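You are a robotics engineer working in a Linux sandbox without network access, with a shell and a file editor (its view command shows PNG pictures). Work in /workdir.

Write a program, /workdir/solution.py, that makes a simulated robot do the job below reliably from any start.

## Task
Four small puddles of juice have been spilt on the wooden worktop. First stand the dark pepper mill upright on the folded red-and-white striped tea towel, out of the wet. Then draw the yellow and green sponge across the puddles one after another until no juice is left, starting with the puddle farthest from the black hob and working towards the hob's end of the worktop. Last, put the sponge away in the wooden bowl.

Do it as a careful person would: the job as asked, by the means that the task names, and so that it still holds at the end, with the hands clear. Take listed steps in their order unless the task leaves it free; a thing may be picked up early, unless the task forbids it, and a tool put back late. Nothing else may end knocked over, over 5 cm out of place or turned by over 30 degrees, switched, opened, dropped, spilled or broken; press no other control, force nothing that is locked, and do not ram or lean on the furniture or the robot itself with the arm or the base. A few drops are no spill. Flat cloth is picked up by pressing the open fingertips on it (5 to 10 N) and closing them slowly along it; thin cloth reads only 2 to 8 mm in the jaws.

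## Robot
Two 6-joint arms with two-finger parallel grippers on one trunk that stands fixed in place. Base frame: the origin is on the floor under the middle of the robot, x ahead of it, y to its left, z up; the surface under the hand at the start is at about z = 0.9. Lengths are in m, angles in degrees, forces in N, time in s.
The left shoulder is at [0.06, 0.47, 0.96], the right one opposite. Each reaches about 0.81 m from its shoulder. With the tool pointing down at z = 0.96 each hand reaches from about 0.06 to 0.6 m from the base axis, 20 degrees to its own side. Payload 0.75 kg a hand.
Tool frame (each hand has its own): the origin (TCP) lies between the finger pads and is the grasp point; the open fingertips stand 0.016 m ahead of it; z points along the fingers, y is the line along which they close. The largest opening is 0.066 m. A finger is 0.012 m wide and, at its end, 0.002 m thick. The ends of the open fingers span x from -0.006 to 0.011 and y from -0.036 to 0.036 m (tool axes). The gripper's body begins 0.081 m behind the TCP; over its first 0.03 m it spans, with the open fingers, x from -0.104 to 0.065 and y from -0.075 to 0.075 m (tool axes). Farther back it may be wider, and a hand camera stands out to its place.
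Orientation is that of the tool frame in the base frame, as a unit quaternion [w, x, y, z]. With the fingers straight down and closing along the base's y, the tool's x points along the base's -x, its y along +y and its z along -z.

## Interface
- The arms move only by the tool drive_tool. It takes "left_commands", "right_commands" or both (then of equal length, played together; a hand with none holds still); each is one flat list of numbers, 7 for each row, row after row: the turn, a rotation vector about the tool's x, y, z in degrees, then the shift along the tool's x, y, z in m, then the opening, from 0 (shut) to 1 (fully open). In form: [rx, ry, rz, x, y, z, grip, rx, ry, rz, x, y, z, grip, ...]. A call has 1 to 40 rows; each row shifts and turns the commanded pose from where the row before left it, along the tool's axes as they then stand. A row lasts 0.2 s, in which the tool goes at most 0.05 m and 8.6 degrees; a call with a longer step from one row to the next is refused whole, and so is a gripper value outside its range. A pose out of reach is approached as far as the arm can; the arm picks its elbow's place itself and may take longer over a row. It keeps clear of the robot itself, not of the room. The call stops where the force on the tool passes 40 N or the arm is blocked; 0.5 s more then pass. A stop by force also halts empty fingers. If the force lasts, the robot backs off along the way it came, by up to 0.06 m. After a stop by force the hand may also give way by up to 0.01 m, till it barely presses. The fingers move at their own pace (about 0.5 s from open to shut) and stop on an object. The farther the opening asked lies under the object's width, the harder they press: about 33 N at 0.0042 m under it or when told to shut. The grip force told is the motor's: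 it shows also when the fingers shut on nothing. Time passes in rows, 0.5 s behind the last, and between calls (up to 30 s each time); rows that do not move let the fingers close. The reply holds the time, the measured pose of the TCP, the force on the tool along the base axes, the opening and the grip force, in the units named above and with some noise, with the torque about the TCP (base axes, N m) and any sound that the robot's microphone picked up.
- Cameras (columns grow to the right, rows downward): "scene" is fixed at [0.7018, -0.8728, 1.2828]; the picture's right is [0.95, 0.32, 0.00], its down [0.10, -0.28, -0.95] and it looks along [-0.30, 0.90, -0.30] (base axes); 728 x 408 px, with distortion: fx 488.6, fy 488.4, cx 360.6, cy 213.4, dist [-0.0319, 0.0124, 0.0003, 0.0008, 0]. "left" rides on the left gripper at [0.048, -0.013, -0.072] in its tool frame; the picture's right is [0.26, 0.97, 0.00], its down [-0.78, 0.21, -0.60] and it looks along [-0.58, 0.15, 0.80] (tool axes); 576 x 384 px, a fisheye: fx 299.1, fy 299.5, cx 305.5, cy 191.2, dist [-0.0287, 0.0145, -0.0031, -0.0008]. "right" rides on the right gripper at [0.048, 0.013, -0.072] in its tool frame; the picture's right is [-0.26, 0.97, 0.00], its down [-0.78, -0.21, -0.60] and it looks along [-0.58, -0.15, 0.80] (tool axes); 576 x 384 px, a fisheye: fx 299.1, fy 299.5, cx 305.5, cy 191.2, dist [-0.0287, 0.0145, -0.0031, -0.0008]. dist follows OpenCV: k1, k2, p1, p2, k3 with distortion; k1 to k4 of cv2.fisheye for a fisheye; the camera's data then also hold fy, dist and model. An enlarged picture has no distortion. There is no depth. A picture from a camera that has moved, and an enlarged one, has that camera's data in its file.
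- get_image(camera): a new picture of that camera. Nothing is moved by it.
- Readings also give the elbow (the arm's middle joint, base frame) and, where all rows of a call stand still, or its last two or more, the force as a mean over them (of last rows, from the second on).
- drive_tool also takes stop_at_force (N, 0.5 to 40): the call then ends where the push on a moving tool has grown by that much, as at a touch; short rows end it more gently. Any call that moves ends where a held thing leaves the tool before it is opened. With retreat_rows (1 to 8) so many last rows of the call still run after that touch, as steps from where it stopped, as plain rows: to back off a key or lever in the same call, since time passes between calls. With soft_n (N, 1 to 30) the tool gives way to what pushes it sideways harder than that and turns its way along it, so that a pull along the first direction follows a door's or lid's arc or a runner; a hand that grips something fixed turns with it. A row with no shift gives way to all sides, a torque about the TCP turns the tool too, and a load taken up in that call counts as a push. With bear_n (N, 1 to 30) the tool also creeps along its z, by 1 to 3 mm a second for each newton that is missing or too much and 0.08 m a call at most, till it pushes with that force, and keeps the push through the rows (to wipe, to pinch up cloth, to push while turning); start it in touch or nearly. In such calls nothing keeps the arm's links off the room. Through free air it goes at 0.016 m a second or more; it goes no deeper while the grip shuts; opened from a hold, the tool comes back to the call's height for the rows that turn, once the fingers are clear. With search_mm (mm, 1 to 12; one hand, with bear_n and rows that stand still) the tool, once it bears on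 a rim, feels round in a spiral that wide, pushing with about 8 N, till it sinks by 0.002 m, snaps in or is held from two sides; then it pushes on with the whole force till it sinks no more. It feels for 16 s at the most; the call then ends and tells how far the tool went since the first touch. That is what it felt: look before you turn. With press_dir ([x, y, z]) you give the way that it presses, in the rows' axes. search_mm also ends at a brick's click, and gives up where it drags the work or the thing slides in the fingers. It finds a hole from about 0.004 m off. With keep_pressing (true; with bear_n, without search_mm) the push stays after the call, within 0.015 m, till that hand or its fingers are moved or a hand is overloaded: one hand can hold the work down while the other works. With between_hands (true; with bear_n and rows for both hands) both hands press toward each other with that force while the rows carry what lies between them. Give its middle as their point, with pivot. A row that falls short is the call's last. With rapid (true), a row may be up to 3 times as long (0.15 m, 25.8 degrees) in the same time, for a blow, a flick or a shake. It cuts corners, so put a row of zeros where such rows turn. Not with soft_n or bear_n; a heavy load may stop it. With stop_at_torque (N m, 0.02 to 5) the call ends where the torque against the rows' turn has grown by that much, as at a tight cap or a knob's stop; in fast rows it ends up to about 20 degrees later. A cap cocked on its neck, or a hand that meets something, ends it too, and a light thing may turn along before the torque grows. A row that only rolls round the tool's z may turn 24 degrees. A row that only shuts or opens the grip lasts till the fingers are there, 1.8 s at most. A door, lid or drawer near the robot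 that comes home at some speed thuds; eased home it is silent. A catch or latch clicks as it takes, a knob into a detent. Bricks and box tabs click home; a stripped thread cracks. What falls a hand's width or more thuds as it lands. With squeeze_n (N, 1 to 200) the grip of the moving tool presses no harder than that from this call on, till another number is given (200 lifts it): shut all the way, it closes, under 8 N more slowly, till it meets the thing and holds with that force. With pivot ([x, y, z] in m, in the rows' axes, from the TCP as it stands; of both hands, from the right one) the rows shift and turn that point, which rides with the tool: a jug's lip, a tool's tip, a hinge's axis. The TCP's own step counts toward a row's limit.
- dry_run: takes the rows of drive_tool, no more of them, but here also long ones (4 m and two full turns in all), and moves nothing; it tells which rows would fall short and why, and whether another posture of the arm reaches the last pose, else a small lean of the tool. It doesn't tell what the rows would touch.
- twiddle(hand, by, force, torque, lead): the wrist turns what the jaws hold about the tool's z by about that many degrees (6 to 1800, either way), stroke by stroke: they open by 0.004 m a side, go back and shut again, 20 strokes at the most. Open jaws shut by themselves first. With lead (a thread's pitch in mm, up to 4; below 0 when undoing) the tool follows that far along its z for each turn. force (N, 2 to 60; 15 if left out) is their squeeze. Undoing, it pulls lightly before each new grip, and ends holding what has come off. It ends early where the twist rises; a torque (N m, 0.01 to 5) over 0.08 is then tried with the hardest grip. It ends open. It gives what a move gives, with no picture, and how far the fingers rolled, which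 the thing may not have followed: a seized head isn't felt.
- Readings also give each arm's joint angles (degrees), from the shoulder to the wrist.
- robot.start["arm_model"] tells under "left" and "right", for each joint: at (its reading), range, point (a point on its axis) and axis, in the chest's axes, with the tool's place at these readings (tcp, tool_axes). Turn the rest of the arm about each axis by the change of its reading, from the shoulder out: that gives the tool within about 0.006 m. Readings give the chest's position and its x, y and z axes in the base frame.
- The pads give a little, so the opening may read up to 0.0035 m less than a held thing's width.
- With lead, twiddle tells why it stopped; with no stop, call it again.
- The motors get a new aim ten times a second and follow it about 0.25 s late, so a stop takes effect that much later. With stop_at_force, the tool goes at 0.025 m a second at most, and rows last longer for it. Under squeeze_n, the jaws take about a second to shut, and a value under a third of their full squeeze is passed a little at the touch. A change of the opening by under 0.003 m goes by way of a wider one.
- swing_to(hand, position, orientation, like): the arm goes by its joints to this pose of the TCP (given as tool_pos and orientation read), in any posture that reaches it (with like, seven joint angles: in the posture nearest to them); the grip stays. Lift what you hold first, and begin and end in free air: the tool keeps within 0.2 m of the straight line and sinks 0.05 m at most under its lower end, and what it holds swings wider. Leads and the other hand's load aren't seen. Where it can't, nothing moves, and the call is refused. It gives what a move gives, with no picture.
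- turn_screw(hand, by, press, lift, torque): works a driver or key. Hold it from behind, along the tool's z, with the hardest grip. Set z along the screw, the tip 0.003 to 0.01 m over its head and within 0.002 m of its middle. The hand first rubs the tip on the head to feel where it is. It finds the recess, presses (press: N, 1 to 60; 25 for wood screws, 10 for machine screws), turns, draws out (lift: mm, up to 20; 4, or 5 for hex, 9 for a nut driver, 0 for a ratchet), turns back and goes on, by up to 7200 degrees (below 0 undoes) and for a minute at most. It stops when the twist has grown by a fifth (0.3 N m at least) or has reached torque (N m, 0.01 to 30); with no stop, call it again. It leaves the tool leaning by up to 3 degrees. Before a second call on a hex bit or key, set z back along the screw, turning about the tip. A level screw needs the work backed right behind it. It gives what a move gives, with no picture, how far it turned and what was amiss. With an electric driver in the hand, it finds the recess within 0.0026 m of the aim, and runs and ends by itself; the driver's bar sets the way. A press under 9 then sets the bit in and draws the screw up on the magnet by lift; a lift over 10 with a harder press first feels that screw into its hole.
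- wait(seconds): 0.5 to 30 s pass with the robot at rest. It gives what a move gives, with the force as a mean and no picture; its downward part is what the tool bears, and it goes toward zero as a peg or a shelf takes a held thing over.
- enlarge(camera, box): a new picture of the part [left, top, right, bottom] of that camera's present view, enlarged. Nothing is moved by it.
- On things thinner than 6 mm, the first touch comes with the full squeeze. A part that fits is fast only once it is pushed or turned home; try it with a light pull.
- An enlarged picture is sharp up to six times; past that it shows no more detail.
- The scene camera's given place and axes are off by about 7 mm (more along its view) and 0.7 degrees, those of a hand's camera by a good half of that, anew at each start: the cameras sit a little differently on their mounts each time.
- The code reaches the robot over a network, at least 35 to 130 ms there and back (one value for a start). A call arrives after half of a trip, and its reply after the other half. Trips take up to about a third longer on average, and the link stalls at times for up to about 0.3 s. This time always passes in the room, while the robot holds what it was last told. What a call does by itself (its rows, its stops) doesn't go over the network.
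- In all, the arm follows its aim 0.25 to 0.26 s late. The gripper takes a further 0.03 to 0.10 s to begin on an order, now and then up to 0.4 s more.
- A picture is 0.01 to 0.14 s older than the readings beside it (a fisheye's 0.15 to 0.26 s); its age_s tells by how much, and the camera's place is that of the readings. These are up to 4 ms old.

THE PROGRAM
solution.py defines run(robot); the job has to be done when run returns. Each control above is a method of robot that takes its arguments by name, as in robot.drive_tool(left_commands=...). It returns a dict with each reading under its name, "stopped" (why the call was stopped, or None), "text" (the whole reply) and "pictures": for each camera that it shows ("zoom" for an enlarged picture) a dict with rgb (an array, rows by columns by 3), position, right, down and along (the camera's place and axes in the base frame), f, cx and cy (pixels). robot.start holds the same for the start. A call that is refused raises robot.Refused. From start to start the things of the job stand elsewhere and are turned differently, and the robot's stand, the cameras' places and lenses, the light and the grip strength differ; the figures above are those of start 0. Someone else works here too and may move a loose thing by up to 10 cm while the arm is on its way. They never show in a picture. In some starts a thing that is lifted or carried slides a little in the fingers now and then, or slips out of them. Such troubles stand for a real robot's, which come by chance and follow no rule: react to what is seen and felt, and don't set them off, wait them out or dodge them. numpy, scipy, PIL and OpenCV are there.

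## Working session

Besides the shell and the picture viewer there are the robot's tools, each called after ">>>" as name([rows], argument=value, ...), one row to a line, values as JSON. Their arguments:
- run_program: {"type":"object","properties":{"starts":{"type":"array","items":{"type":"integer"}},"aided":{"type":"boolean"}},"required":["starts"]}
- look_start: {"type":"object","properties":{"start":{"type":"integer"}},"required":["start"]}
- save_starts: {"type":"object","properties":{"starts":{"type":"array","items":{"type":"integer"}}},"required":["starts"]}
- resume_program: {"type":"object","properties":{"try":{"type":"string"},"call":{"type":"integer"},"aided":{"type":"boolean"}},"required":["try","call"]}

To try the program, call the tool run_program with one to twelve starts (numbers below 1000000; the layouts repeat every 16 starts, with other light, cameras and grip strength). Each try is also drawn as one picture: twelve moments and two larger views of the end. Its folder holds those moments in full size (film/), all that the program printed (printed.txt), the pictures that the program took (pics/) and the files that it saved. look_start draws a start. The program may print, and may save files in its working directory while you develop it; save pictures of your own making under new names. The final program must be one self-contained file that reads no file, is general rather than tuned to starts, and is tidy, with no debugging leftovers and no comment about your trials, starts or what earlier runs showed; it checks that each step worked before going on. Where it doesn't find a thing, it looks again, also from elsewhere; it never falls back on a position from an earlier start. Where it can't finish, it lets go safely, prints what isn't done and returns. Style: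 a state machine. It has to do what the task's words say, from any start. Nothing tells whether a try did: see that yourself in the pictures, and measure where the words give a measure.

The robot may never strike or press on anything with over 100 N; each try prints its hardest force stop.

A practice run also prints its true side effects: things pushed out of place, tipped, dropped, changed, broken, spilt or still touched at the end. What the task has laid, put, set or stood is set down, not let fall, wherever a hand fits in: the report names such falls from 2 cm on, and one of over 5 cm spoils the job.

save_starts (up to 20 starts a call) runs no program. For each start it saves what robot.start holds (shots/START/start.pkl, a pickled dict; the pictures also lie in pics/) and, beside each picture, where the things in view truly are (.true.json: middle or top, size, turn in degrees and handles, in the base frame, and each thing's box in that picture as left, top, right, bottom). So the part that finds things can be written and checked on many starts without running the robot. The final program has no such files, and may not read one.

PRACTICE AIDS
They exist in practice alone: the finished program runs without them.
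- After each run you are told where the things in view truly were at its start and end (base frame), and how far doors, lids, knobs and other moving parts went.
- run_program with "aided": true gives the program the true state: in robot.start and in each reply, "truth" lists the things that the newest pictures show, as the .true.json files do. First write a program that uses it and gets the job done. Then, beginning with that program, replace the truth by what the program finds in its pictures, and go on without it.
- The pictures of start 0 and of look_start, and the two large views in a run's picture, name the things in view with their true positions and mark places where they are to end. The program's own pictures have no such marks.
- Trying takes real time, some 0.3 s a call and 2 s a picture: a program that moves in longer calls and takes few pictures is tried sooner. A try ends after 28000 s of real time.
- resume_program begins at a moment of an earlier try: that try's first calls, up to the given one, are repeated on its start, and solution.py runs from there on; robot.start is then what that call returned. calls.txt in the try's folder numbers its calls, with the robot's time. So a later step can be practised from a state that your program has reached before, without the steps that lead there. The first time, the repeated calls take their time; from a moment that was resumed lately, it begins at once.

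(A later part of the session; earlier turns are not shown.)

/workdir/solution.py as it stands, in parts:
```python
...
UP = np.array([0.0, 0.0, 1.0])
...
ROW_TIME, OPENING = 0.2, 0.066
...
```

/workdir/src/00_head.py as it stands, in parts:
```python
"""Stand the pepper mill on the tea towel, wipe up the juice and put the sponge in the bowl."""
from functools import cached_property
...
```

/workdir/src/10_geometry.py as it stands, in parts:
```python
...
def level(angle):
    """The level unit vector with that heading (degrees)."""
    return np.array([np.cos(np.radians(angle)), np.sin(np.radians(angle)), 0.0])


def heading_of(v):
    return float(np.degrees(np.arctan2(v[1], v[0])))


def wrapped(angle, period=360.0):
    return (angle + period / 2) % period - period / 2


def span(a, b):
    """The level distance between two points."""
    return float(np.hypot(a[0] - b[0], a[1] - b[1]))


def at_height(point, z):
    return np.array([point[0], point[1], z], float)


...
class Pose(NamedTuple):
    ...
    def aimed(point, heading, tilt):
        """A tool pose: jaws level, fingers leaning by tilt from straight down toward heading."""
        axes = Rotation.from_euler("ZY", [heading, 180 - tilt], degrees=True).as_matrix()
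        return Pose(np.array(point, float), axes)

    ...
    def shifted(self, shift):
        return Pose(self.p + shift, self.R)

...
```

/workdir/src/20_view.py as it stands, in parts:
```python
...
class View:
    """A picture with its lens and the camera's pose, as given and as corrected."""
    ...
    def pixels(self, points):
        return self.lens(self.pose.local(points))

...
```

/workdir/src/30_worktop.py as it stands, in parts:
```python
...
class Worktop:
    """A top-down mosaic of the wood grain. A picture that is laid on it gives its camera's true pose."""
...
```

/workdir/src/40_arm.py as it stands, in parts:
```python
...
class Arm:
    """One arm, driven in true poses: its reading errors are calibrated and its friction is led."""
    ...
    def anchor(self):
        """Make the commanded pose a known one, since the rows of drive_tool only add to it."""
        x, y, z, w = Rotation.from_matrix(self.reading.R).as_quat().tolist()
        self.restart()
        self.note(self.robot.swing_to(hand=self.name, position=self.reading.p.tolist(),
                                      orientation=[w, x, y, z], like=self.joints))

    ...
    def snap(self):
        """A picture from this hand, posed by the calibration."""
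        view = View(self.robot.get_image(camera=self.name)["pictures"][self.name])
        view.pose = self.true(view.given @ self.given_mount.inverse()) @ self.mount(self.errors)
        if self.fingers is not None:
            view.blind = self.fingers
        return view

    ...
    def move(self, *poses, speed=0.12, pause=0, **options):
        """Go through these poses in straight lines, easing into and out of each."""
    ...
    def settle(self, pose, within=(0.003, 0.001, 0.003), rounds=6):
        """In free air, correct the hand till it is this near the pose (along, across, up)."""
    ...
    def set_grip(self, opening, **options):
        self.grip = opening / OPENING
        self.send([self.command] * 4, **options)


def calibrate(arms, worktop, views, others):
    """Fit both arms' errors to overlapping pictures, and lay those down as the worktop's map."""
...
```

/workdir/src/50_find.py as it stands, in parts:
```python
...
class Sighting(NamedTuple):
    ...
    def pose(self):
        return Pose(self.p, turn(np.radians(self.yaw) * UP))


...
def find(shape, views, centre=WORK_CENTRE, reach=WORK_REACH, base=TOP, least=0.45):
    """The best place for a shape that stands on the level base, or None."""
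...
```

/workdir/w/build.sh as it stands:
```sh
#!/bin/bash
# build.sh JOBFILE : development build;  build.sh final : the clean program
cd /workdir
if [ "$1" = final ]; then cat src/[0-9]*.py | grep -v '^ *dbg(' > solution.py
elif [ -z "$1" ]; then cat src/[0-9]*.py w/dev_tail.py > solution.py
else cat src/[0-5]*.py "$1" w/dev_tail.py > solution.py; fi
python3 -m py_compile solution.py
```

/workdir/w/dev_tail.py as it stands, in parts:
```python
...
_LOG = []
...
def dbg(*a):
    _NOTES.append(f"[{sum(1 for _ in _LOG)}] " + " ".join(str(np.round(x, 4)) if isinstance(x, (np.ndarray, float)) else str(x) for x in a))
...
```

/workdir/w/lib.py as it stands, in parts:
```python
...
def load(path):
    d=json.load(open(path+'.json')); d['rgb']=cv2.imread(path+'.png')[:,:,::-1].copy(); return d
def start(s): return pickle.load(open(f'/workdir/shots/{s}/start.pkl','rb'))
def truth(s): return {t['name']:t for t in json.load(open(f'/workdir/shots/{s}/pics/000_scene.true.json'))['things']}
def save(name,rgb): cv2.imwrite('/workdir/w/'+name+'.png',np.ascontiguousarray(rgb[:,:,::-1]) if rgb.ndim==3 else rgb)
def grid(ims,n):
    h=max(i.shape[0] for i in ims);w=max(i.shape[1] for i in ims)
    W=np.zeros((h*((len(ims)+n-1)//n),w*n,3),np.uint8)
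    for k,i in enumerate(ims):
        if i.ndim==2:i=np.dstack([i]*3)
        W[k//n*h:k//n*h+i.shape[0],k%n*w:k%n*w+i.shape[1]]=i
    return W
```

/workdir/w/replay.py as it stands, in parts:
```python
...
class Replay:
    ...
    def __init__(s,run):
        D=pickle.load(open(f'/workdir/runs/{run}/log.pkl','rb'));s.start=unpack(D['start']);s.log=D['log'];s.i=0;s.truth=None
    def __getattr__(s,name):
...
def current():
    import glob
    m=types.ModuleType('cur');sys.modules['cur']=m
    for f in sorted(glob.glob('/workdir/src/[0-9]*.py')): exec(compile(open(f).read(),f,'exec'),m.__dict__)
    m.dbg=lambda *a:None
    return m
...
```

View /workdir/w/a.png

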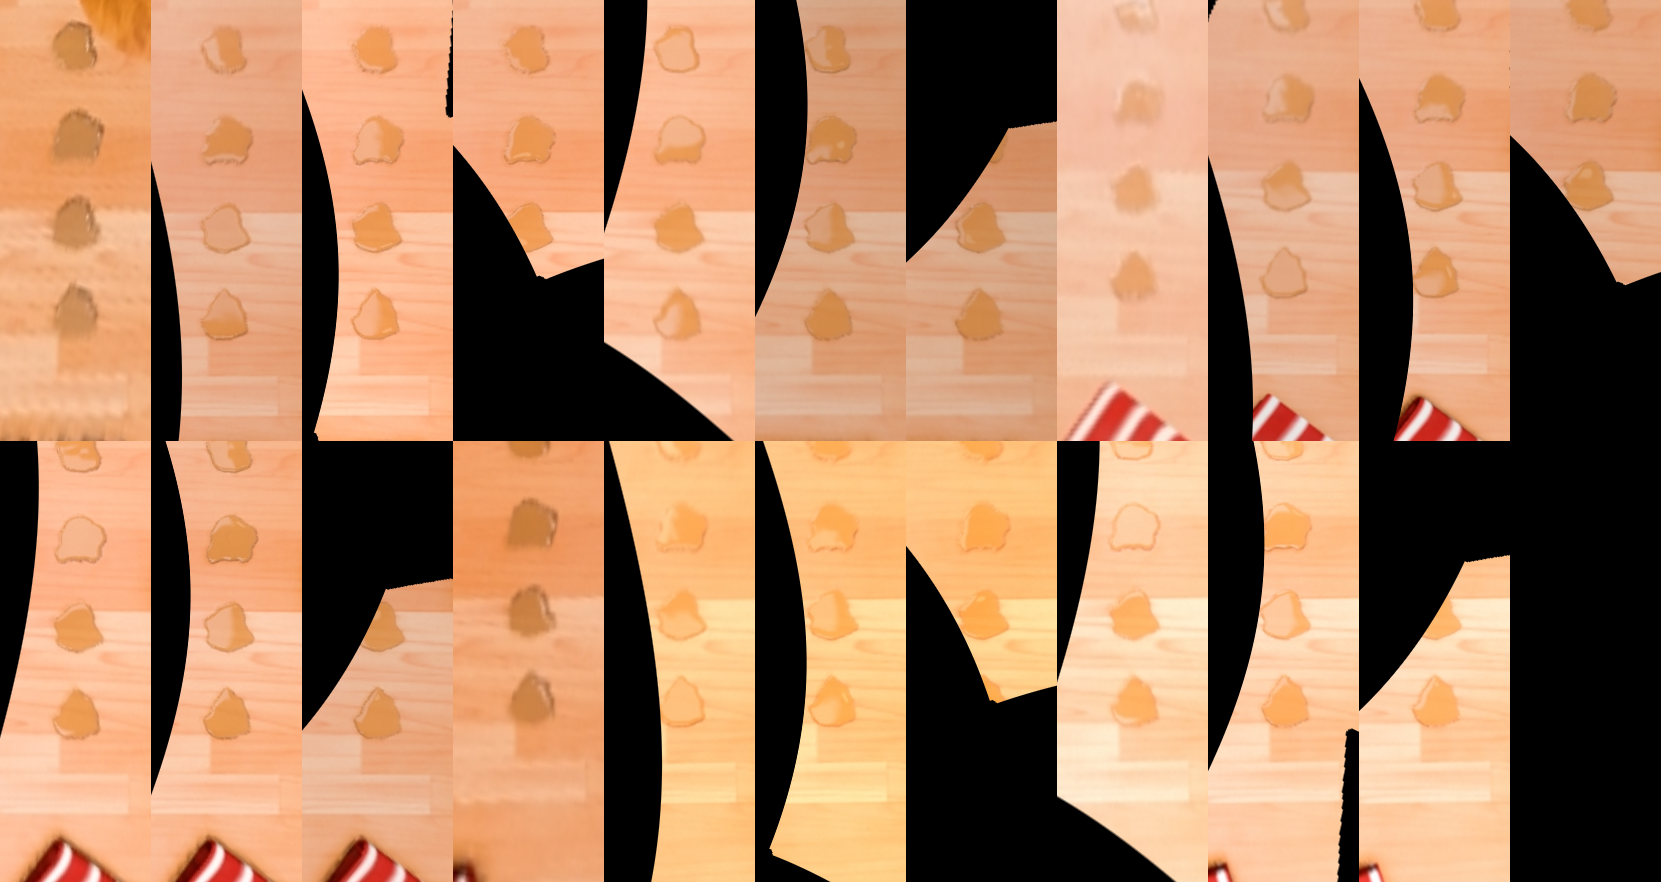

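```bash
cd /workdir/w && cat > t.py <<'E'
from lib import *
import replay
m=replay.current()
for s in range(16):
    T=truth(s);c=np.array(T['sponge']['corners']);a=c[1]-c[0];b=c[2]-c[1]
    l=a if np.linalg.norm(a[:2])>np.linalg.norm(b[:2]) else b
    p=np.array(T['sponge']['centre']);y=m.heading_of(l)%180
    print(s,p[:2],round(y),'R',round(m.span(p,(0.06,-0.47)),3),round(m.heading_of(p-(0.06,-0.47,0))),'L',round(m.span(p,(0.06,0.47)),3),round(m.heading_of(p-(0.06,0.47,0))),T['pepper mill']['centre'][:2])
E
python3 t.py
cat > common.py <<'E'

SURVEY = [((0.29, 0.38, 1.16), 5, 3), ((0.38, 0.22, 1.13), -15, 12), ((0.38, 0.05, 1.08), -25, 24), ((0.33, -0.03, 1.08), -70, 35)]
def begin(robot):
    global arms, top, park, L, R, T, allviews
    arms = L, R = [Arm(robot, "left"), Arm(robot, "right")]
    top = Worktop()
    park = {a: Pose.aimed((0.26, a.side * 0.52, 1.17), 0, 10) for a in arms}
    for a in arms:
        a.anchor(); a.move(park[a], speed=0.2)
    scene = View(robot.get_image(camera="scene")["pictures"]["scene"])
    views = {}
    for a in arms:
        views[a] = []
        for (x, y, z), h, t in SURVEY:
            P = Pose.aimed((x, a.side * y, z), a.side * h, t)
            a.move(P, pause=2); views[a].append(a.snap())
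        a.move(park[a], speed=0.2)
    dbg(calibrate(arms, top, views, [scene]))
    allviews = views[L] + views[R] + [scene]
    T = {t["name"]: np.array(t["centre"]) for t in robot.start["truth"]}
def look(a, P):
    a.move(P, pause=2); before = a.pose; k = len(a.samples)
    v = a.look(top); dbg(a.name, "err", ((before.p - P.p) * 1000).round(1), "located", len(a.samples) > k, "jump", ((a.pose.p - before.p) * 1000).round(1))
    return v
def zoom(robot, point, half=0.12):
    v = allviews[-1]; u = v.pixels(np.array(point)); r = half / np.linalg.norm(point - v.pose.p) * v.focal[0]
    robot.enlarge(camera="scene", box=[int(u[0] - r), int(u[1] - r * 0.66), int(u[0] + r), int(u[1] + r * 0.66)])
def tr(robot, name):
    t = robot.truth.get(name); dbg("truth", name, t and {k: v for k, v in t.items() if k not in ("box", "name")})
E
cat > job1.py <<'E'
def run(robot):
    begin(robot)
    m = find(MILL_HEAD, allviews, least=0.2).p
    h = heading_of(m - L.chain.shoulder); tilt = 52
    for back, z, t in ((0.12, 1.05, 45), (0.06, 0.985, tilt)):
        v = look(L, Pose.aimed(at_height(m - back * level(h), z), h, t))
        f = find(MILL_HEAD, [v], m, 0.12, least=0.2); dbg(f, (f.p - T["pepper mill"]) * 1000); m = f.p
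    L.move(Pose.aimed(at_height(m - 0.04 * level(h), 0.972), h, tilt), speed=0.05)
    dbg(L.settle(Pose.aimed(at_height(m - 0.04 * level(h), 0.972), h, tilt)))
    G = Pose.aimed(at_height(m, 0.958), h, tilt)
    L.move(G, speed=0.04, pause=1); dbg("at", (L.pose.p - G.p) * 1000)
    L.snap(); zoom(robot, at_height(m, 0.96)); tr(robot, "pepper mill")
    L.set_grip(0); dbg("gap", L.gap); held = L.pose
    L.snap(); tr(robot, "pepper mill")
    L.load = 0.2
    L.move(G.shifted(0.03 * UP), speed=0.05, pause=2); dbg("up", (L.pose.p - G.p) * 1000, L.gap)
    L.snap(); zoom(robot, at_height(m, 0.96)); tr(robot, "pepper mill")
    w = T["folded tea towel"]; h2 = heading_of(w - L.chain.shoulder)
    P = Pose.aimed(at_height(w, 0.958 + 0.017), h2, tilt)
    L.move(P.shifted(0.015 * UP), speed=0.1, pause=2); dbg("over", (L.pose.p - P.p) * 1000, L.gap)
    L.snap(); zoom(robot, at_height(w, 0.96)); tr(robot, "pepper mill")
    L.move(P.shifted(-0.008 * UP), speed=0.02, pause=2); dbg("down", (L.pose.p - P.p) * 1000, L.gap)
    L.snap(); zoom(robot, at_height(w, 0.96)); tr(robot, "pepper mill")
    L.load = 0
    L.set_grip(OPENING); dbg("open", (L.pose.p - P.p) * 1000, L.gap)
    L.move(P.shifted(-0.05 * level(h2) + 0.02 * UP), speed=0.05)
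    v = look(L, Pose.aimed(at_height(w - 0.1 * level(h2), 1.1), h2, 35)); tr(robot, "pepper mill")
    L.move(park[L], speed=0.2)
    # sponge
    s = find(SPONGE_PAD, allviews, least=0.2)
    def heading(s):
        r = heading_of(s.p - R.chain.shoulder); return r + wrapped(s.yaw - r, 180)
    tilt = 45
    for back, z in ((0.09, 1.03), (0.055, 0.965)):
        h = heading(s)
        v = look(R, Pose.aimed(at_height(s.p - back * level(h), z), h, tilt - 10 * (z > 1)))
        s = find(SPONGE_PAD, [v], s.p, 0.12, least=0.2); dbg(s, (s.p - T["sponge"]) * 1000)
    h = heading(s)
    G = Pose.aimed(at_height(s.p - 0.01 * level(h), 0.926), h, tilt)
    A = G.shifted(0.032 * UP - 0.01 * level(h))
    R.move(A, speed=0.05); dbg(R.settle(A))
    R.move(G, speed=0.04, pause=1); dbg("at", (R.pose.p - G.p) * 1000)
    R.snap(); zoom(robot, at_height(s.p, 0.93), 0.09); tr(robot, "sponge")
    R.set_grip(0.04); dbg("gap", R.gap, _LOG[-1][2]["right_grasp_force"])
    R.snap(); zoom(robot, at_height(s.p, 0.93), 0.09); tr(robot, "sponge")
    R.move(G.shifted(0.04 * UP), speed=0.05, pause=2); dbg("gap", R.gap, _LOG[-1][2]["right_grasp_force"])
    R.snap(); zoom(robot, at_height(s.p, 0.93), 0.09); tr(robot, "sponge")
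    for k, depth in enumerate((0.0, 0.004, 0.008, 0.014)):
        c = at_height(T["pepper mill"] + [-0.16, -0.09 - 0.09 * k, 0], 0.926)
        h = heading_of(c - R.chain.shoulder); side = level(h + 90)
        def at(off, dz): return Pose.aimed(c - 0.01 * level(h) + off * side + dz * UP, h, tilt)
        R.move(at(0.05, 0.035)); R.move(at(0.05, -depth), speed=0.04, pause=1); dbg("pressed", depth, (R.pose.p - at(0.05, 0).p) * 1000, _LOG[-1][2]["right_wrist_force"])
        R.move(at(-0.02, -depth), speed=0.06, pause=1); dbg("drawn", depth, (R.pose.p - at(-0.02, 0).p) * 1000, _LOG[-1][2]["right_wrist_force"], R.gap)
        R.snap(); zoom(robot, c, 0.12); tr(robot, "sponge")
        R.move(at(-0.02, 0.04), speed=0.06); R.move(at(-0.02, 0.08).shifted(-0.1 * level(h)), pause=2)
        R.snap(); zoom(robot, c, 0.12)
    look(L, Pose.aimed((0.3, 0.1, 1.15), -45, 10))
E
cat common.py job1.py > job.py; ./build.sh w/job.py
```

```text
0 [ 0.632 -0.012] 65 R 0.733 39 L 0.748 -40 [0.632, 0.222]
1 [ 0.607 -0.064] 6 R 0.681 37 L 0.764 -44 [0.632, 0.172]
2 [0.534 0.118] 170 R 0.755 51 L 0.59 -37 [0.582, 0.272]
3 [ 0.581 -0.177] 45 R 0.598 29 L 0.831 -51 [0.582, 0.122]
4 [ 0.596 -0.048] 150 R 0.682 38 L 0.745 -44 [0.582, 0.272]
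5 [0.551 0.038] 19 R 0.707 46 L 0.654 -41 [0.582, 0.222]
6 [0.64  0.052] 93 R 0.78 42 L 0.715 -36 [0.632, 0.172]
7 [ 0.577 -0.051] 45 R 0.665 39 L 0.734 -45 [0.582, 0.222]
8 [ 0.622 -0.183] 155 R 0.631 27 L 0.862 -49 [0.582, 0.122]
9 [ 0.563 -0.11 ] 135 R 0.619 36 L 0.768 -49 [0.582, 0.122]
10 [ 0.541 -0.086] 156 R 0.615 39 L 0.735 -49 [0.582, 0.222]
11 [0.618 0.003] 19 R 0.732 40 L 0.728 -40 [0.582, 0.272]
12 [0.63  0.003] 104 R 0.741 40 L 0.737 -39 [0.582, 0.222]
13 [0.617 0.036] 69 R 0.753 42 L 0.706 -38 [0.632, 0.272]
14 [ 0.592 -0.08 ] 41 R 0.66 36 L 0.765 -46 [0.582, 0.122]
15 [ 0.571 -0.17 ] 6 R 0.593 30 L 0.819 -51 [0.582, 0.122]
```

>>> run_program(starts=[14], aided=true)

```text
start 14: the program ran to its end; ended at 170 s after 101 calls; force stops 0; side effects: sponge is still touched; picture: runs/008_start14/film.png
truly, at the start (base frame, m): pepper mill middle [0.582, 0.122, 0.937], turned -40.0 degrees; folded tea towel middle [0.369, 0.316, 0.908], turned -127.0 degrees; sponge middle [0.592, -0.08, 0.916]; wooden bowl middle [0.576, -0.303, 0.931], turned -13.0 degrees; head of the pepper mill middle [0.582, 0.122, 1.004], turned to 0.0 degrees (shut 0.0, open 360.0); top of the pepper mill middle [0.582, 0.122, 0.972], turned -40.0 degrees
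truly, at the end (base frame, m): pepper mill middle [0.371, 0.315, 0.954], turned -33.0 degrees; folded tea towel middle [0.369, 0.316, 0.908], turned -127.0 degrees; sponge middle [0.348, -0.311, 0.991]; wooden bowl middle [0.576, -0.303, 0.931], turned -13.0 degrees; head of the pepper mill middle [0.371, 0.315, 1.021], turned to -0.0 degrees (shut 0.0, open 360.0); top of the pepper mill middle [0.371, 0.315, 0.989], turned -33.0 degrees; tied bunch of rosemary middle [0.659, 0.173, 1.055], turned -89.0 degrees; kitchen scale middle [0.62, -0.62, 0.909], turned -90.0 degrees; faceted glass middle [0.672, 0.163, 0.948], turned -40.0 degrees
truly, parts that move: head of the pepper mill turns from 0 (shut) to 360 (open) degrees: 0 at the start, 0 to 0 on the way, -0 at the end; right double base unit door turns from 0 (shut) to 108 (open) degrees: 0 at the start, 0 to 0 on the way, 0 at the end
```

```bash
cd /workdir/w && cat ../runs/008_start14/notes.txt && cat > sheet.py <<'E'
from lib import *
import sys,replay
run,a,b,n=sys.argv[1],*map(int,sys.argv[2:5])
D=pickle.load(open(f'/workdir/runs/{run}/log.pkl','rb'));ims=[]
W=1680//n
for i,(name,k,r) in enumerate(D['log']):
    if a<=i+1<=b:
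        for c,p in r['pictures'].items():
            if len(sys.argv)>5 and c not in sys.argv[5:]: continue
            im=cv2.imdecode(p['rgb'],1);im=cv2.resize(im,(W,W*2//3),interpolation=cv2.INTER_AREA);cv2.putText(im,f'{i+1} {c}',(3,16),0,0.55,(0,255,255),2);ims.append(im)
save('a',grid(ims,n))
E
python3 sheet.py 008_start14 24 70 4
```

```text
[23] True
[25] left err [-0.1 -1.9  1.6] located True jump [-1.   0.4 -0.6]
[25] Sighting(p=array([0.57935317, 0.12676377, 0.9       ]), yaw=np.float64(0.0), quality=0.43123433987299603) [ -2.6468   4.7638 -37.    ]
[27] left err [ 1.2 -0.5  0.8] located True jump [-0.2 -0.1 -0. ]
[27] Sighting(p=array([0.58492153, 0.12266751, 0.9       ]), yaw=np.float64(0.0), quality=0.6984756911794345) [  2.9215   0.6675 -37.    ]
[28] True
[29] at [-0.5578  1.3972 -1.6073]
[31] truth pepper mill {'centre': [0.582, 0.122, 0.937], 'size': [0.06, 0.06, 0.074], 'yaw': -40.0, 'tilt': 0, 'foot_top_z': [0.9, 0.974]}
[32] gap 0.0562
[33] truth pepper mill {'centre': [0.584, 0.124, 0.937], 'size': [0.06, 0.06, 0.074], 'yaw': -39.0, 'tilt': 0, 'foot_top_z': [0.9, 0.974]}
[34] up [ 0.0562  2.0273 34.7624] 0.0562
[36] truth pepper mill {'centre': [0.584, 0.124, 0.974], 'size': [0.06, 0.06, 0.074], 'yaw': -39.0, 'tilt': 1, 'foot_top_z': [0.936, 1.011]}
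[37] over [-0.409  -0.5179 15.2885] 0.0562
[39] truth pepper mill {'centre': [0.368, 0.315, 0.971], 'size': [0.06, 0.06, 0.074], 'yaw': -33.0, 'tilt': 0, 'foot_top_z': [0.934, 1.008]}
[40] down [ 2.3534  0.0998 -2.6047] 0.0562
[42] truth pepper mill {'centre': [0.371, 0.315, 0.954], 'size': [0.06, 0.06, 0.074], 'yaw': -33.0, 'tilt': 0, 'foot_top_z': [0.917, 0.991]}
[43] open [ 2.4553 -0.0895 -2.5075] 0.0658
[46] left err [-0.4  2.3 -0.7] located True jump [ 0.8 -0.2  1.1]
[46] truth pepper mill {'centre': [0.371, 0.315, 0.954], 'size': [0.06, 0.06, 0.074], 'yaw': -33.0, 'tilt': 0, 'foot_top_z': [0.917, 0.991]}
[49] right err [0.1 1.4 0.8] located True jump [-0.6 -1.2  0.3]
[49] Sighting(p=array([ 0.59078929, -0.07838664,  0.9       ]), yaw=np.float64(41.06678615966425), quality=0.9844150543212891) [ -1.2107   1.6134 -16.    ]
[51] right err [-0.4  0.3 -1.6] located True jump [ 0.3 -0.3  0.1]
[51] Sighting(p=array([ 0.58942037, -0.0793235 ,  0.9       ]), yaw=np.float64(40.90129403646401), quality=0.9837448596954346) [ -2.5796   0.6765 -16.    ]
[52] True
[53] at [ 1.4739  0.9966 -0.3025]
[55] truth sponge {'centre': [0.592, -0.08, 0.916], 'corners': [[0.645, -0.073, 0.903], [0.606, -0.028, 0.929], [0.539, -0.087, 0.929], [0.578, -0.132, 0.903]], 'top_z': 0.932}
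[56] STOPPED stopped in row 2 (right hand): the held thing left the tool; the commanded pose is now the measured one
[57] STOPPED stopped (right hand): the held thing left the tool; the commanded pose is now the measured one
[57] gap 0.0443 6.4
[59] truth sponge {'centre': [0.591, -0.079, 0.917], 'corners': [[0.645, -0.072, 0.904], [0.604, -0.026, 0.904], [0.54, -0.085, 0.905], [0.579, -0.129, 0.905]], 'top_z': 0.933}
[60] gap 0.0409 7.0
[62] truth sponge {'centre': [0.592, -0.079, 0.974], 'corners': [[0.646, -0.073, 0.964], [0.605, -0.027, 0.963], [0.541, -0.084, 0.961], [0.581, -0.13, 0.962]], 'top_z': 0.992}
[64] pressed 0.0 [ 1.3776  0.7187 11.7884] [2.5, 2.8, 5.5]
[65] drawn 0.0 [ 1.0127  0.4019 13.7407] [-6.7, -6.2, -4.9] 0.0409
[67] truth sponge {'centre': [0.44, 0.02, 0.928], 'corners': [[0.491, 0.039, 0.918], [0.44, 0.074, 0.917], [0.391, 0.004, 0.915], [0.441, -0.032, 0.916]], 'top_z': 0.946}
[73] pressed 0.004 [0.2705 1.3162 6.5813] [1.9, 0.8, 5.7]
[74] drawn 0.004 [1.2507 2.1258 8.322 ] [0.5, 2.3, -2.5] 0.0409
[76] truth sponge {'centre': [0.439, -0.07, 0.923], 'corners': [[0.492, -0.057, 0.913], [0.444, -0.016, 0.912], [0.388, -0.081, 0.91], [0.435, -0.122, 0.911]], 'top_z': 0.941}
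[82] pressed 0.008 [1.8682 3.1838 3.2095] [-1.1, 2.0, 5.2]
[83] drawn 0.008 [1.0822 1.9519 5.5561] [-10.0, -2.9, -1.9] 0.041
[85] truth sponge {'centre': [0.437, -0.162, 0.92], 'corners': [[0.491, -0.155, 0.91], [0.449, -0.109, 0.91], [0.385, -0.167, 0.907], [0.427, -0.213, 0.908]], 'top_z': 0.938}
[91] pressed 0.014 [ 1.8127  4.1388 -1.0534] [-0.1, 1.2, 4.6]
[93] drawn 0.014 [-12.9881  26.8907  -1.2849] [-1.7, 1.3, 1.6] 0.0414
[95] truth sponge {'centre': [0.42, -0.228, 0.916], 'corners': [[0.474, -0.229, 0.904], [0.44, -0.178, 0.905], [0.368, -0.226, 0.904], [0.397, -0.274, 0.915]], 'top_z': 0.933}
[101] left err [-2.6  0.3  3.9] located True jump [ 0.8 -0.1 -1.2]
[101] cpu 36.2939
```

View /workdir/w/a.png

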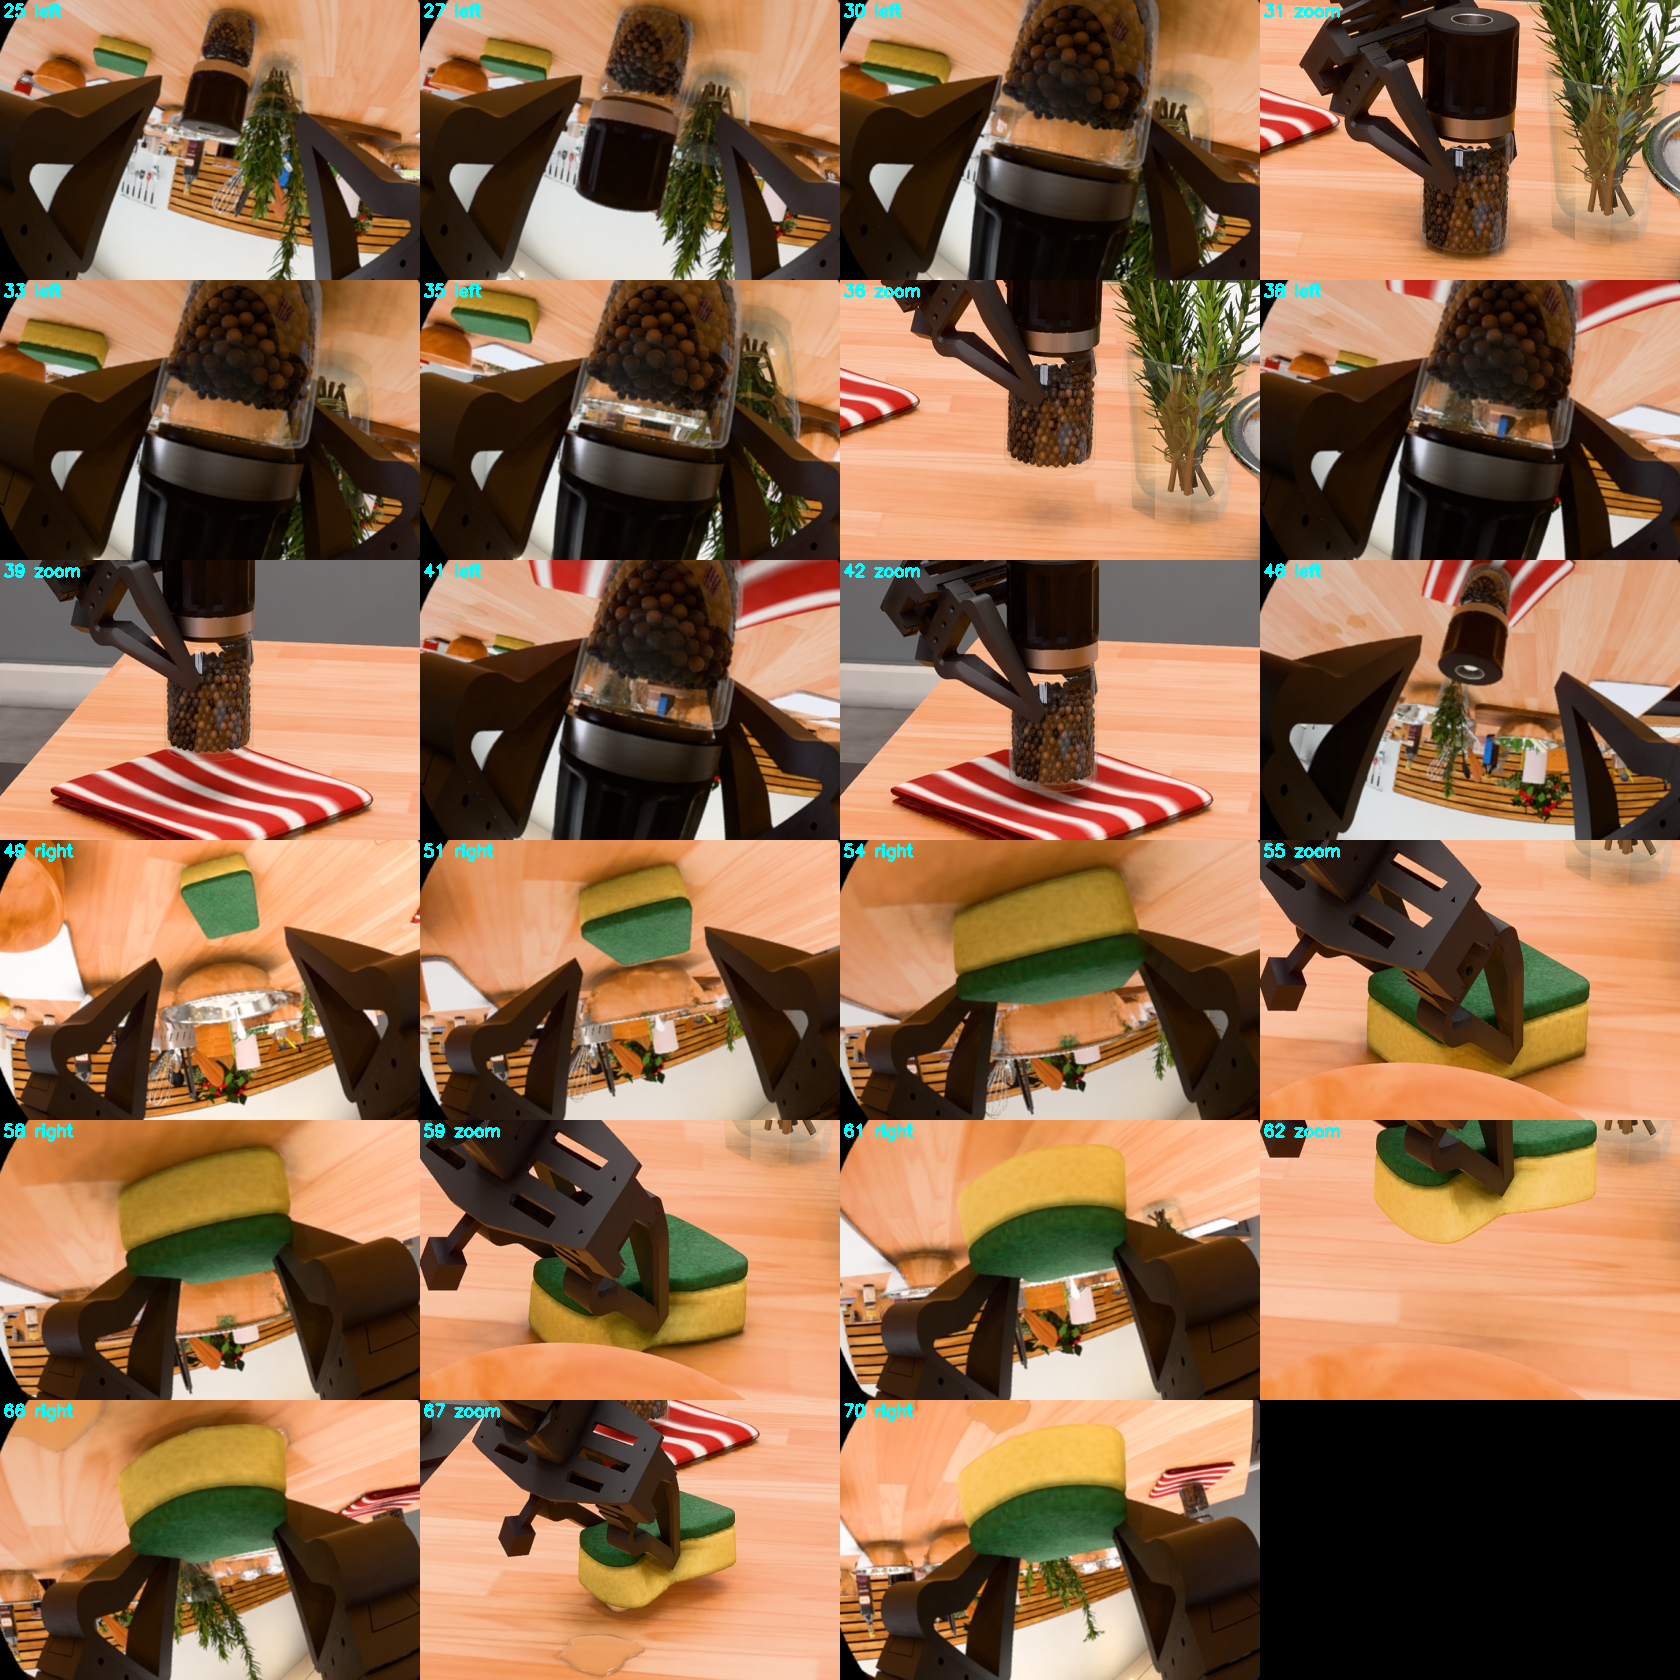

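```bash
cd /workdir/w && python3 sheet.py 008_start14 71 110 4 && cat > calls.py <<'E'
import pickle,sys,numpy as np
run,a,b=sys.argv[1],int(sys.argv[2]),int(sys.argv[3])
D=pickle.load(open(f'/workdir/runs/{run}/log.pkl','rb'))
for i,(name,k,r) in enumerate(D['log']):
    if a<=i+1<=b and 't' in r:
        h='left' if 'left_commands' in k or k.get('hand')=='left' else 'right'
        c=k.get(h+'_commands');o={x:y for x,y in k.items() if 'commands' not in x}
        print(i+1,name,h,len(c)//7 if c else '',o,'t',r['t'],r[h+'_tool_pos'],r[h+'_wrist_force'],r[h+'_finger_gap'],r[h+'_grasp_force'],r['stopped'] or '',r['text'][:int(sys.argv[4])] if len(sys.argv)>4 else '')
E
python3 calls.py 008_start14 52 65; python3 calls.py 008_start14 56 57 900;  python3 calls.py 008_start14 90 99 200
```

```text
52 drive_tool right 5 {} t 112.2 [0.572, -0.0905, 0.9537] [-16.0, -12.9, -1.9] 0.066 0.0  
53 drive_tool right 7 {} t 114.2 [0.5803, -0.0818, 0.9226] [-13.6, -10.2, 2.1] 0.066 0.1  
56 drive_tool right 4 {} t 115.8 [0.5806, -0.0807, 0.9234] [0.5, 0.1, -0.9] 0.0449 6.1 stopped in row 2 (right hand): the held thing left the tool; the commanded pose is now the measured one 
57 swing_to right  {'hand': 'right', 'position': [0.5806, -0.0807, 0.9234], 'orientation': [0.35789801359711687, -0.36089715896245583, 0.8537567139998263, 0.11296780876110117], 'like': [35.8, 36.9, 0.0, 72.1, 7.2, 27.2, -15.1]} t 116.8 [0.5806, -0.0814, 0.9229] [-8.0, -6.0, -2.4] 0.0443 6.4 stopped (right hand): the held thing left the tool; the commanded pose is now the measured one 
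60 drive_tool right 7 {} t 119.7 [0.5814, -0.0829, 0.9822] [2.7, 2.5, 0.4] 0.0409 7.0  
63 drive_tool right 12 {} t 123.1 [0.3752, 0.0546, 0.9742] [-7.8, -15.5, -0.5] 0.0409 7.1  
64 drive_tool right 7 {} t 125.2 [0.3746, 0.0557, 0.936] [2.5, 2.8, 5.5] 0.0409 7.3  
65 drive_tool right 8 {} t 127.4 [0.43, 0.015, 0.937] [-6.7, -6.2, -4.9] 0.0409 6.9  
56 drive_tool right 4 {} t 115.8 [0.5806, -0.0807, 0.9234] [0.5, 0.1, -0.9] 0.0449 6.1 stopped in row 2 (right hand): the held thing left the tool; the commanded pose is now the measured one t: 115.8
left_tool_pos: [0.2603, 0.5227, 1.1732]
left_orientation: [0.091, -0.006, 0.996, 0.007]
left_wrist_force: [-1.5, -1.3, -4.5]
left_mean force: [-2.84, -1.81, -3.22]
left_wrist_torque: [0.1, -0.24, 0.02]
left_finger_gap: 0.0658
left_grasp_force: 0.1
left_joint angles: [-16.9, -30.8, 0.0, 96.9, 2.2, 103.7, -15.5]
left_elbow: [-0.0374, 0.44, 1.2454]
right_tool_pos: [0.5806, -0.0807, 0.9234]
right_orientation: [0.358, -0.361, 0.854, 0.113]
right_wrist_force: [0.5, 0.1, -0.9]
right_mean force: [-12.15, -8.92, 2.74]
right_wrist_torque: [0.18, -0.19, -0.03]
right_finger_gap: 0.0449
right_grasp_force: 6.1
right_joint angles: [35.8, 36.9, 0.0, 72.1, 7.2, 27.2, -15.1]
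right_elbow: [0.2436, -0.3372, 1.1644]
right joints allow a turn about the tool's z of: [190.0, -160.0]
chest position: [-0.0002, -0.0001, 0.96]
chest axes: [[1.0, 0.0, 0.0], [0.0, 1.0, 0.0], [0.0, 0.0, 1.0]]
stopped in row 2
57 swing_to right  {'hand': 'right', 'position': [0.5806, -0.0807, 0.9234], 'orientation': [0.35789801359711687, -0.36089715896245583, 0.8537567139998263, 0.11296780876110117], 'like': [35.8, 36.9, 0.0, 72.1, 7.2, 27.2, -15.1]} t 116.8 [0.5806, -0.0814, 0.9229] [-8.0, -6.0, -2.4] 0.0443 6.4 stopped (right hand): the held thing left the tool; the commanded pose is now the measured one t: 116.8
left_tool_pos: [0.2599, 0.5228, 1.1732]
left_orientation: [0.091, -0.006, 0.996, 0.007]
left_wrist_force: [-1.4, -1.7, -4.1]
left_wrist_torque: [0.15, -0.23, 0.04]
left_finger_gap: 0.0658
left_grasp_force: 0.0
left_joint angles: [-16.9, -30.8, 0.0, 96.9, 2.2, 103.7, -15.5]
left_elbow: [-0.0374, 0.44, 1.2454]
right_tool_pos: [0.5806, -0.0814, 0.9229]
right_orientation: [0.357, -0.362, 0.854, 0.112]
right_wrist_force: [-8.0, -6.0, -2.4]
right_wrist_torque: [0.22, -0.21, -0.06]
right_finger_gap: 0.0443
right_grasp_force: 6.4
right_joint angles: [35.8, 36.9, 0.0, 72.1, 6.9, 27.3, -15.1]
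right_elbow: [0.2436, -0.3372, 1.1644]
chest position: [-0.0002, -0.0001, 0.96]
chest axes: [[1.0, 0.0, 0.0], [0.0, 1.0, 0.0], [0.0, 0.0, 1.0]]
stopped (right hand): the held thing left the tool; the commanded pose is now the measured one
90 drive_tool right 4 {} t 154.3 [0.3876, -0.1984, 0.9732] [-7.1, -7.8, 1.3] 0.041 6.7  t: 154.3
left_tool_pos: [0.26, 0.5229, 1.173]
left_orientation: [0.09, -0.006, 0.996, 0.007]
left_wrist_force: [0.2, -0.3, 1.0]
left_wrist_torque: [0.03, 0.05, 0.04]
left_finger_gap: 0.0658
left_grasp
91 drive_tool right 9 {} t 156.8 [0.3902, -0.1942, 0.9262] [-0.1, 1.2, 4.6] 0.0415 8.4  t: 156.8
left_tool_pos: [0.26, 0.5229, 1.173]
left_orientation: [0.09, -0.006, 0.996, 0.007]
left_wrist_force: [-0.7, 0.6, 0.2]
left_wrist_torque: [-0.01, 0.01, 0.03]
left_finger_gap: 0.0658
left_gras
92 drive_tool right 8 {} t 158.4 [0.4132, -0.231, 0.9249] [8.5, 10.7, -1.4] 0.0414 8.0  t: 158.4
left_tool_pos: [0.26, 0.5229, 1.173]
left_orientation: [0.09, -0.006, 0.996, 0.007]
left_wrist_force: [0.6, -0.9, 0.1]
left_wrist_torque: [0.05, 0.01, 0.01]
left_finger_gap: 0.0658
left_grasp
93 swing_to right  {'hand': 'right', 'position': [0.4132, -0.231, 0.9249], 'orientation': [0.3910230710418073, -0.297017524550938, 0.8660510985222637, 0.09400554649086929], 'like': [35.0, -0.6, 0.0, 132.6, -73.2, 2.0, 69.5]} t 159.7 [0.4127, -0.231, 0.9246] [-1.7, 1.3, 1.6] 0.0414 8.0  t: 159.7
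left_tool_pos: [0.26, 0.5229, 1.173]
left_orientation: [0.09, -0.006, 0.996, 0.007]
left_wrist_force: [-0.6, -0.5, -0.2]
left_wrist_torque: [-0.02, -0.03, 0.02]
left_finger_gap: 0.0658
left_g
96 drive_tool right 6 {} t 162.1 [0.4233, -0.2568, 0.9644] [0.7, 2.5, -10.5] 0.0409 7.0  t: 162.1
left_tool_pos: [0.26, 0.5229, 1.173]
left_orientation: [0.09, -0.006, 0.996, 0.007]
left_wrist_force: [0.4, -0.8, -0.6]
left_wrist_torque: [-0.01, 0.02, -0.02]
left_finger_gap: 0.0658
left_gr
97 drive_tool right 8 {} t 164.3 [0.3387, -0.3146, 1.0024] [10.3, 8.5, -0.3] 0.0409 7.1  t: 164.3
left_tool_pos: [0.26, 0.5229, 1.173]
left_orientation: [0.09, -0.006, 0.996, 0.007]
left_wrist_force: [0.6, -0.6, -0.5]
left_mean force: [-0.19, -0.15, -0.64]
left_wrist_torque: [0.03, -0.05,
```

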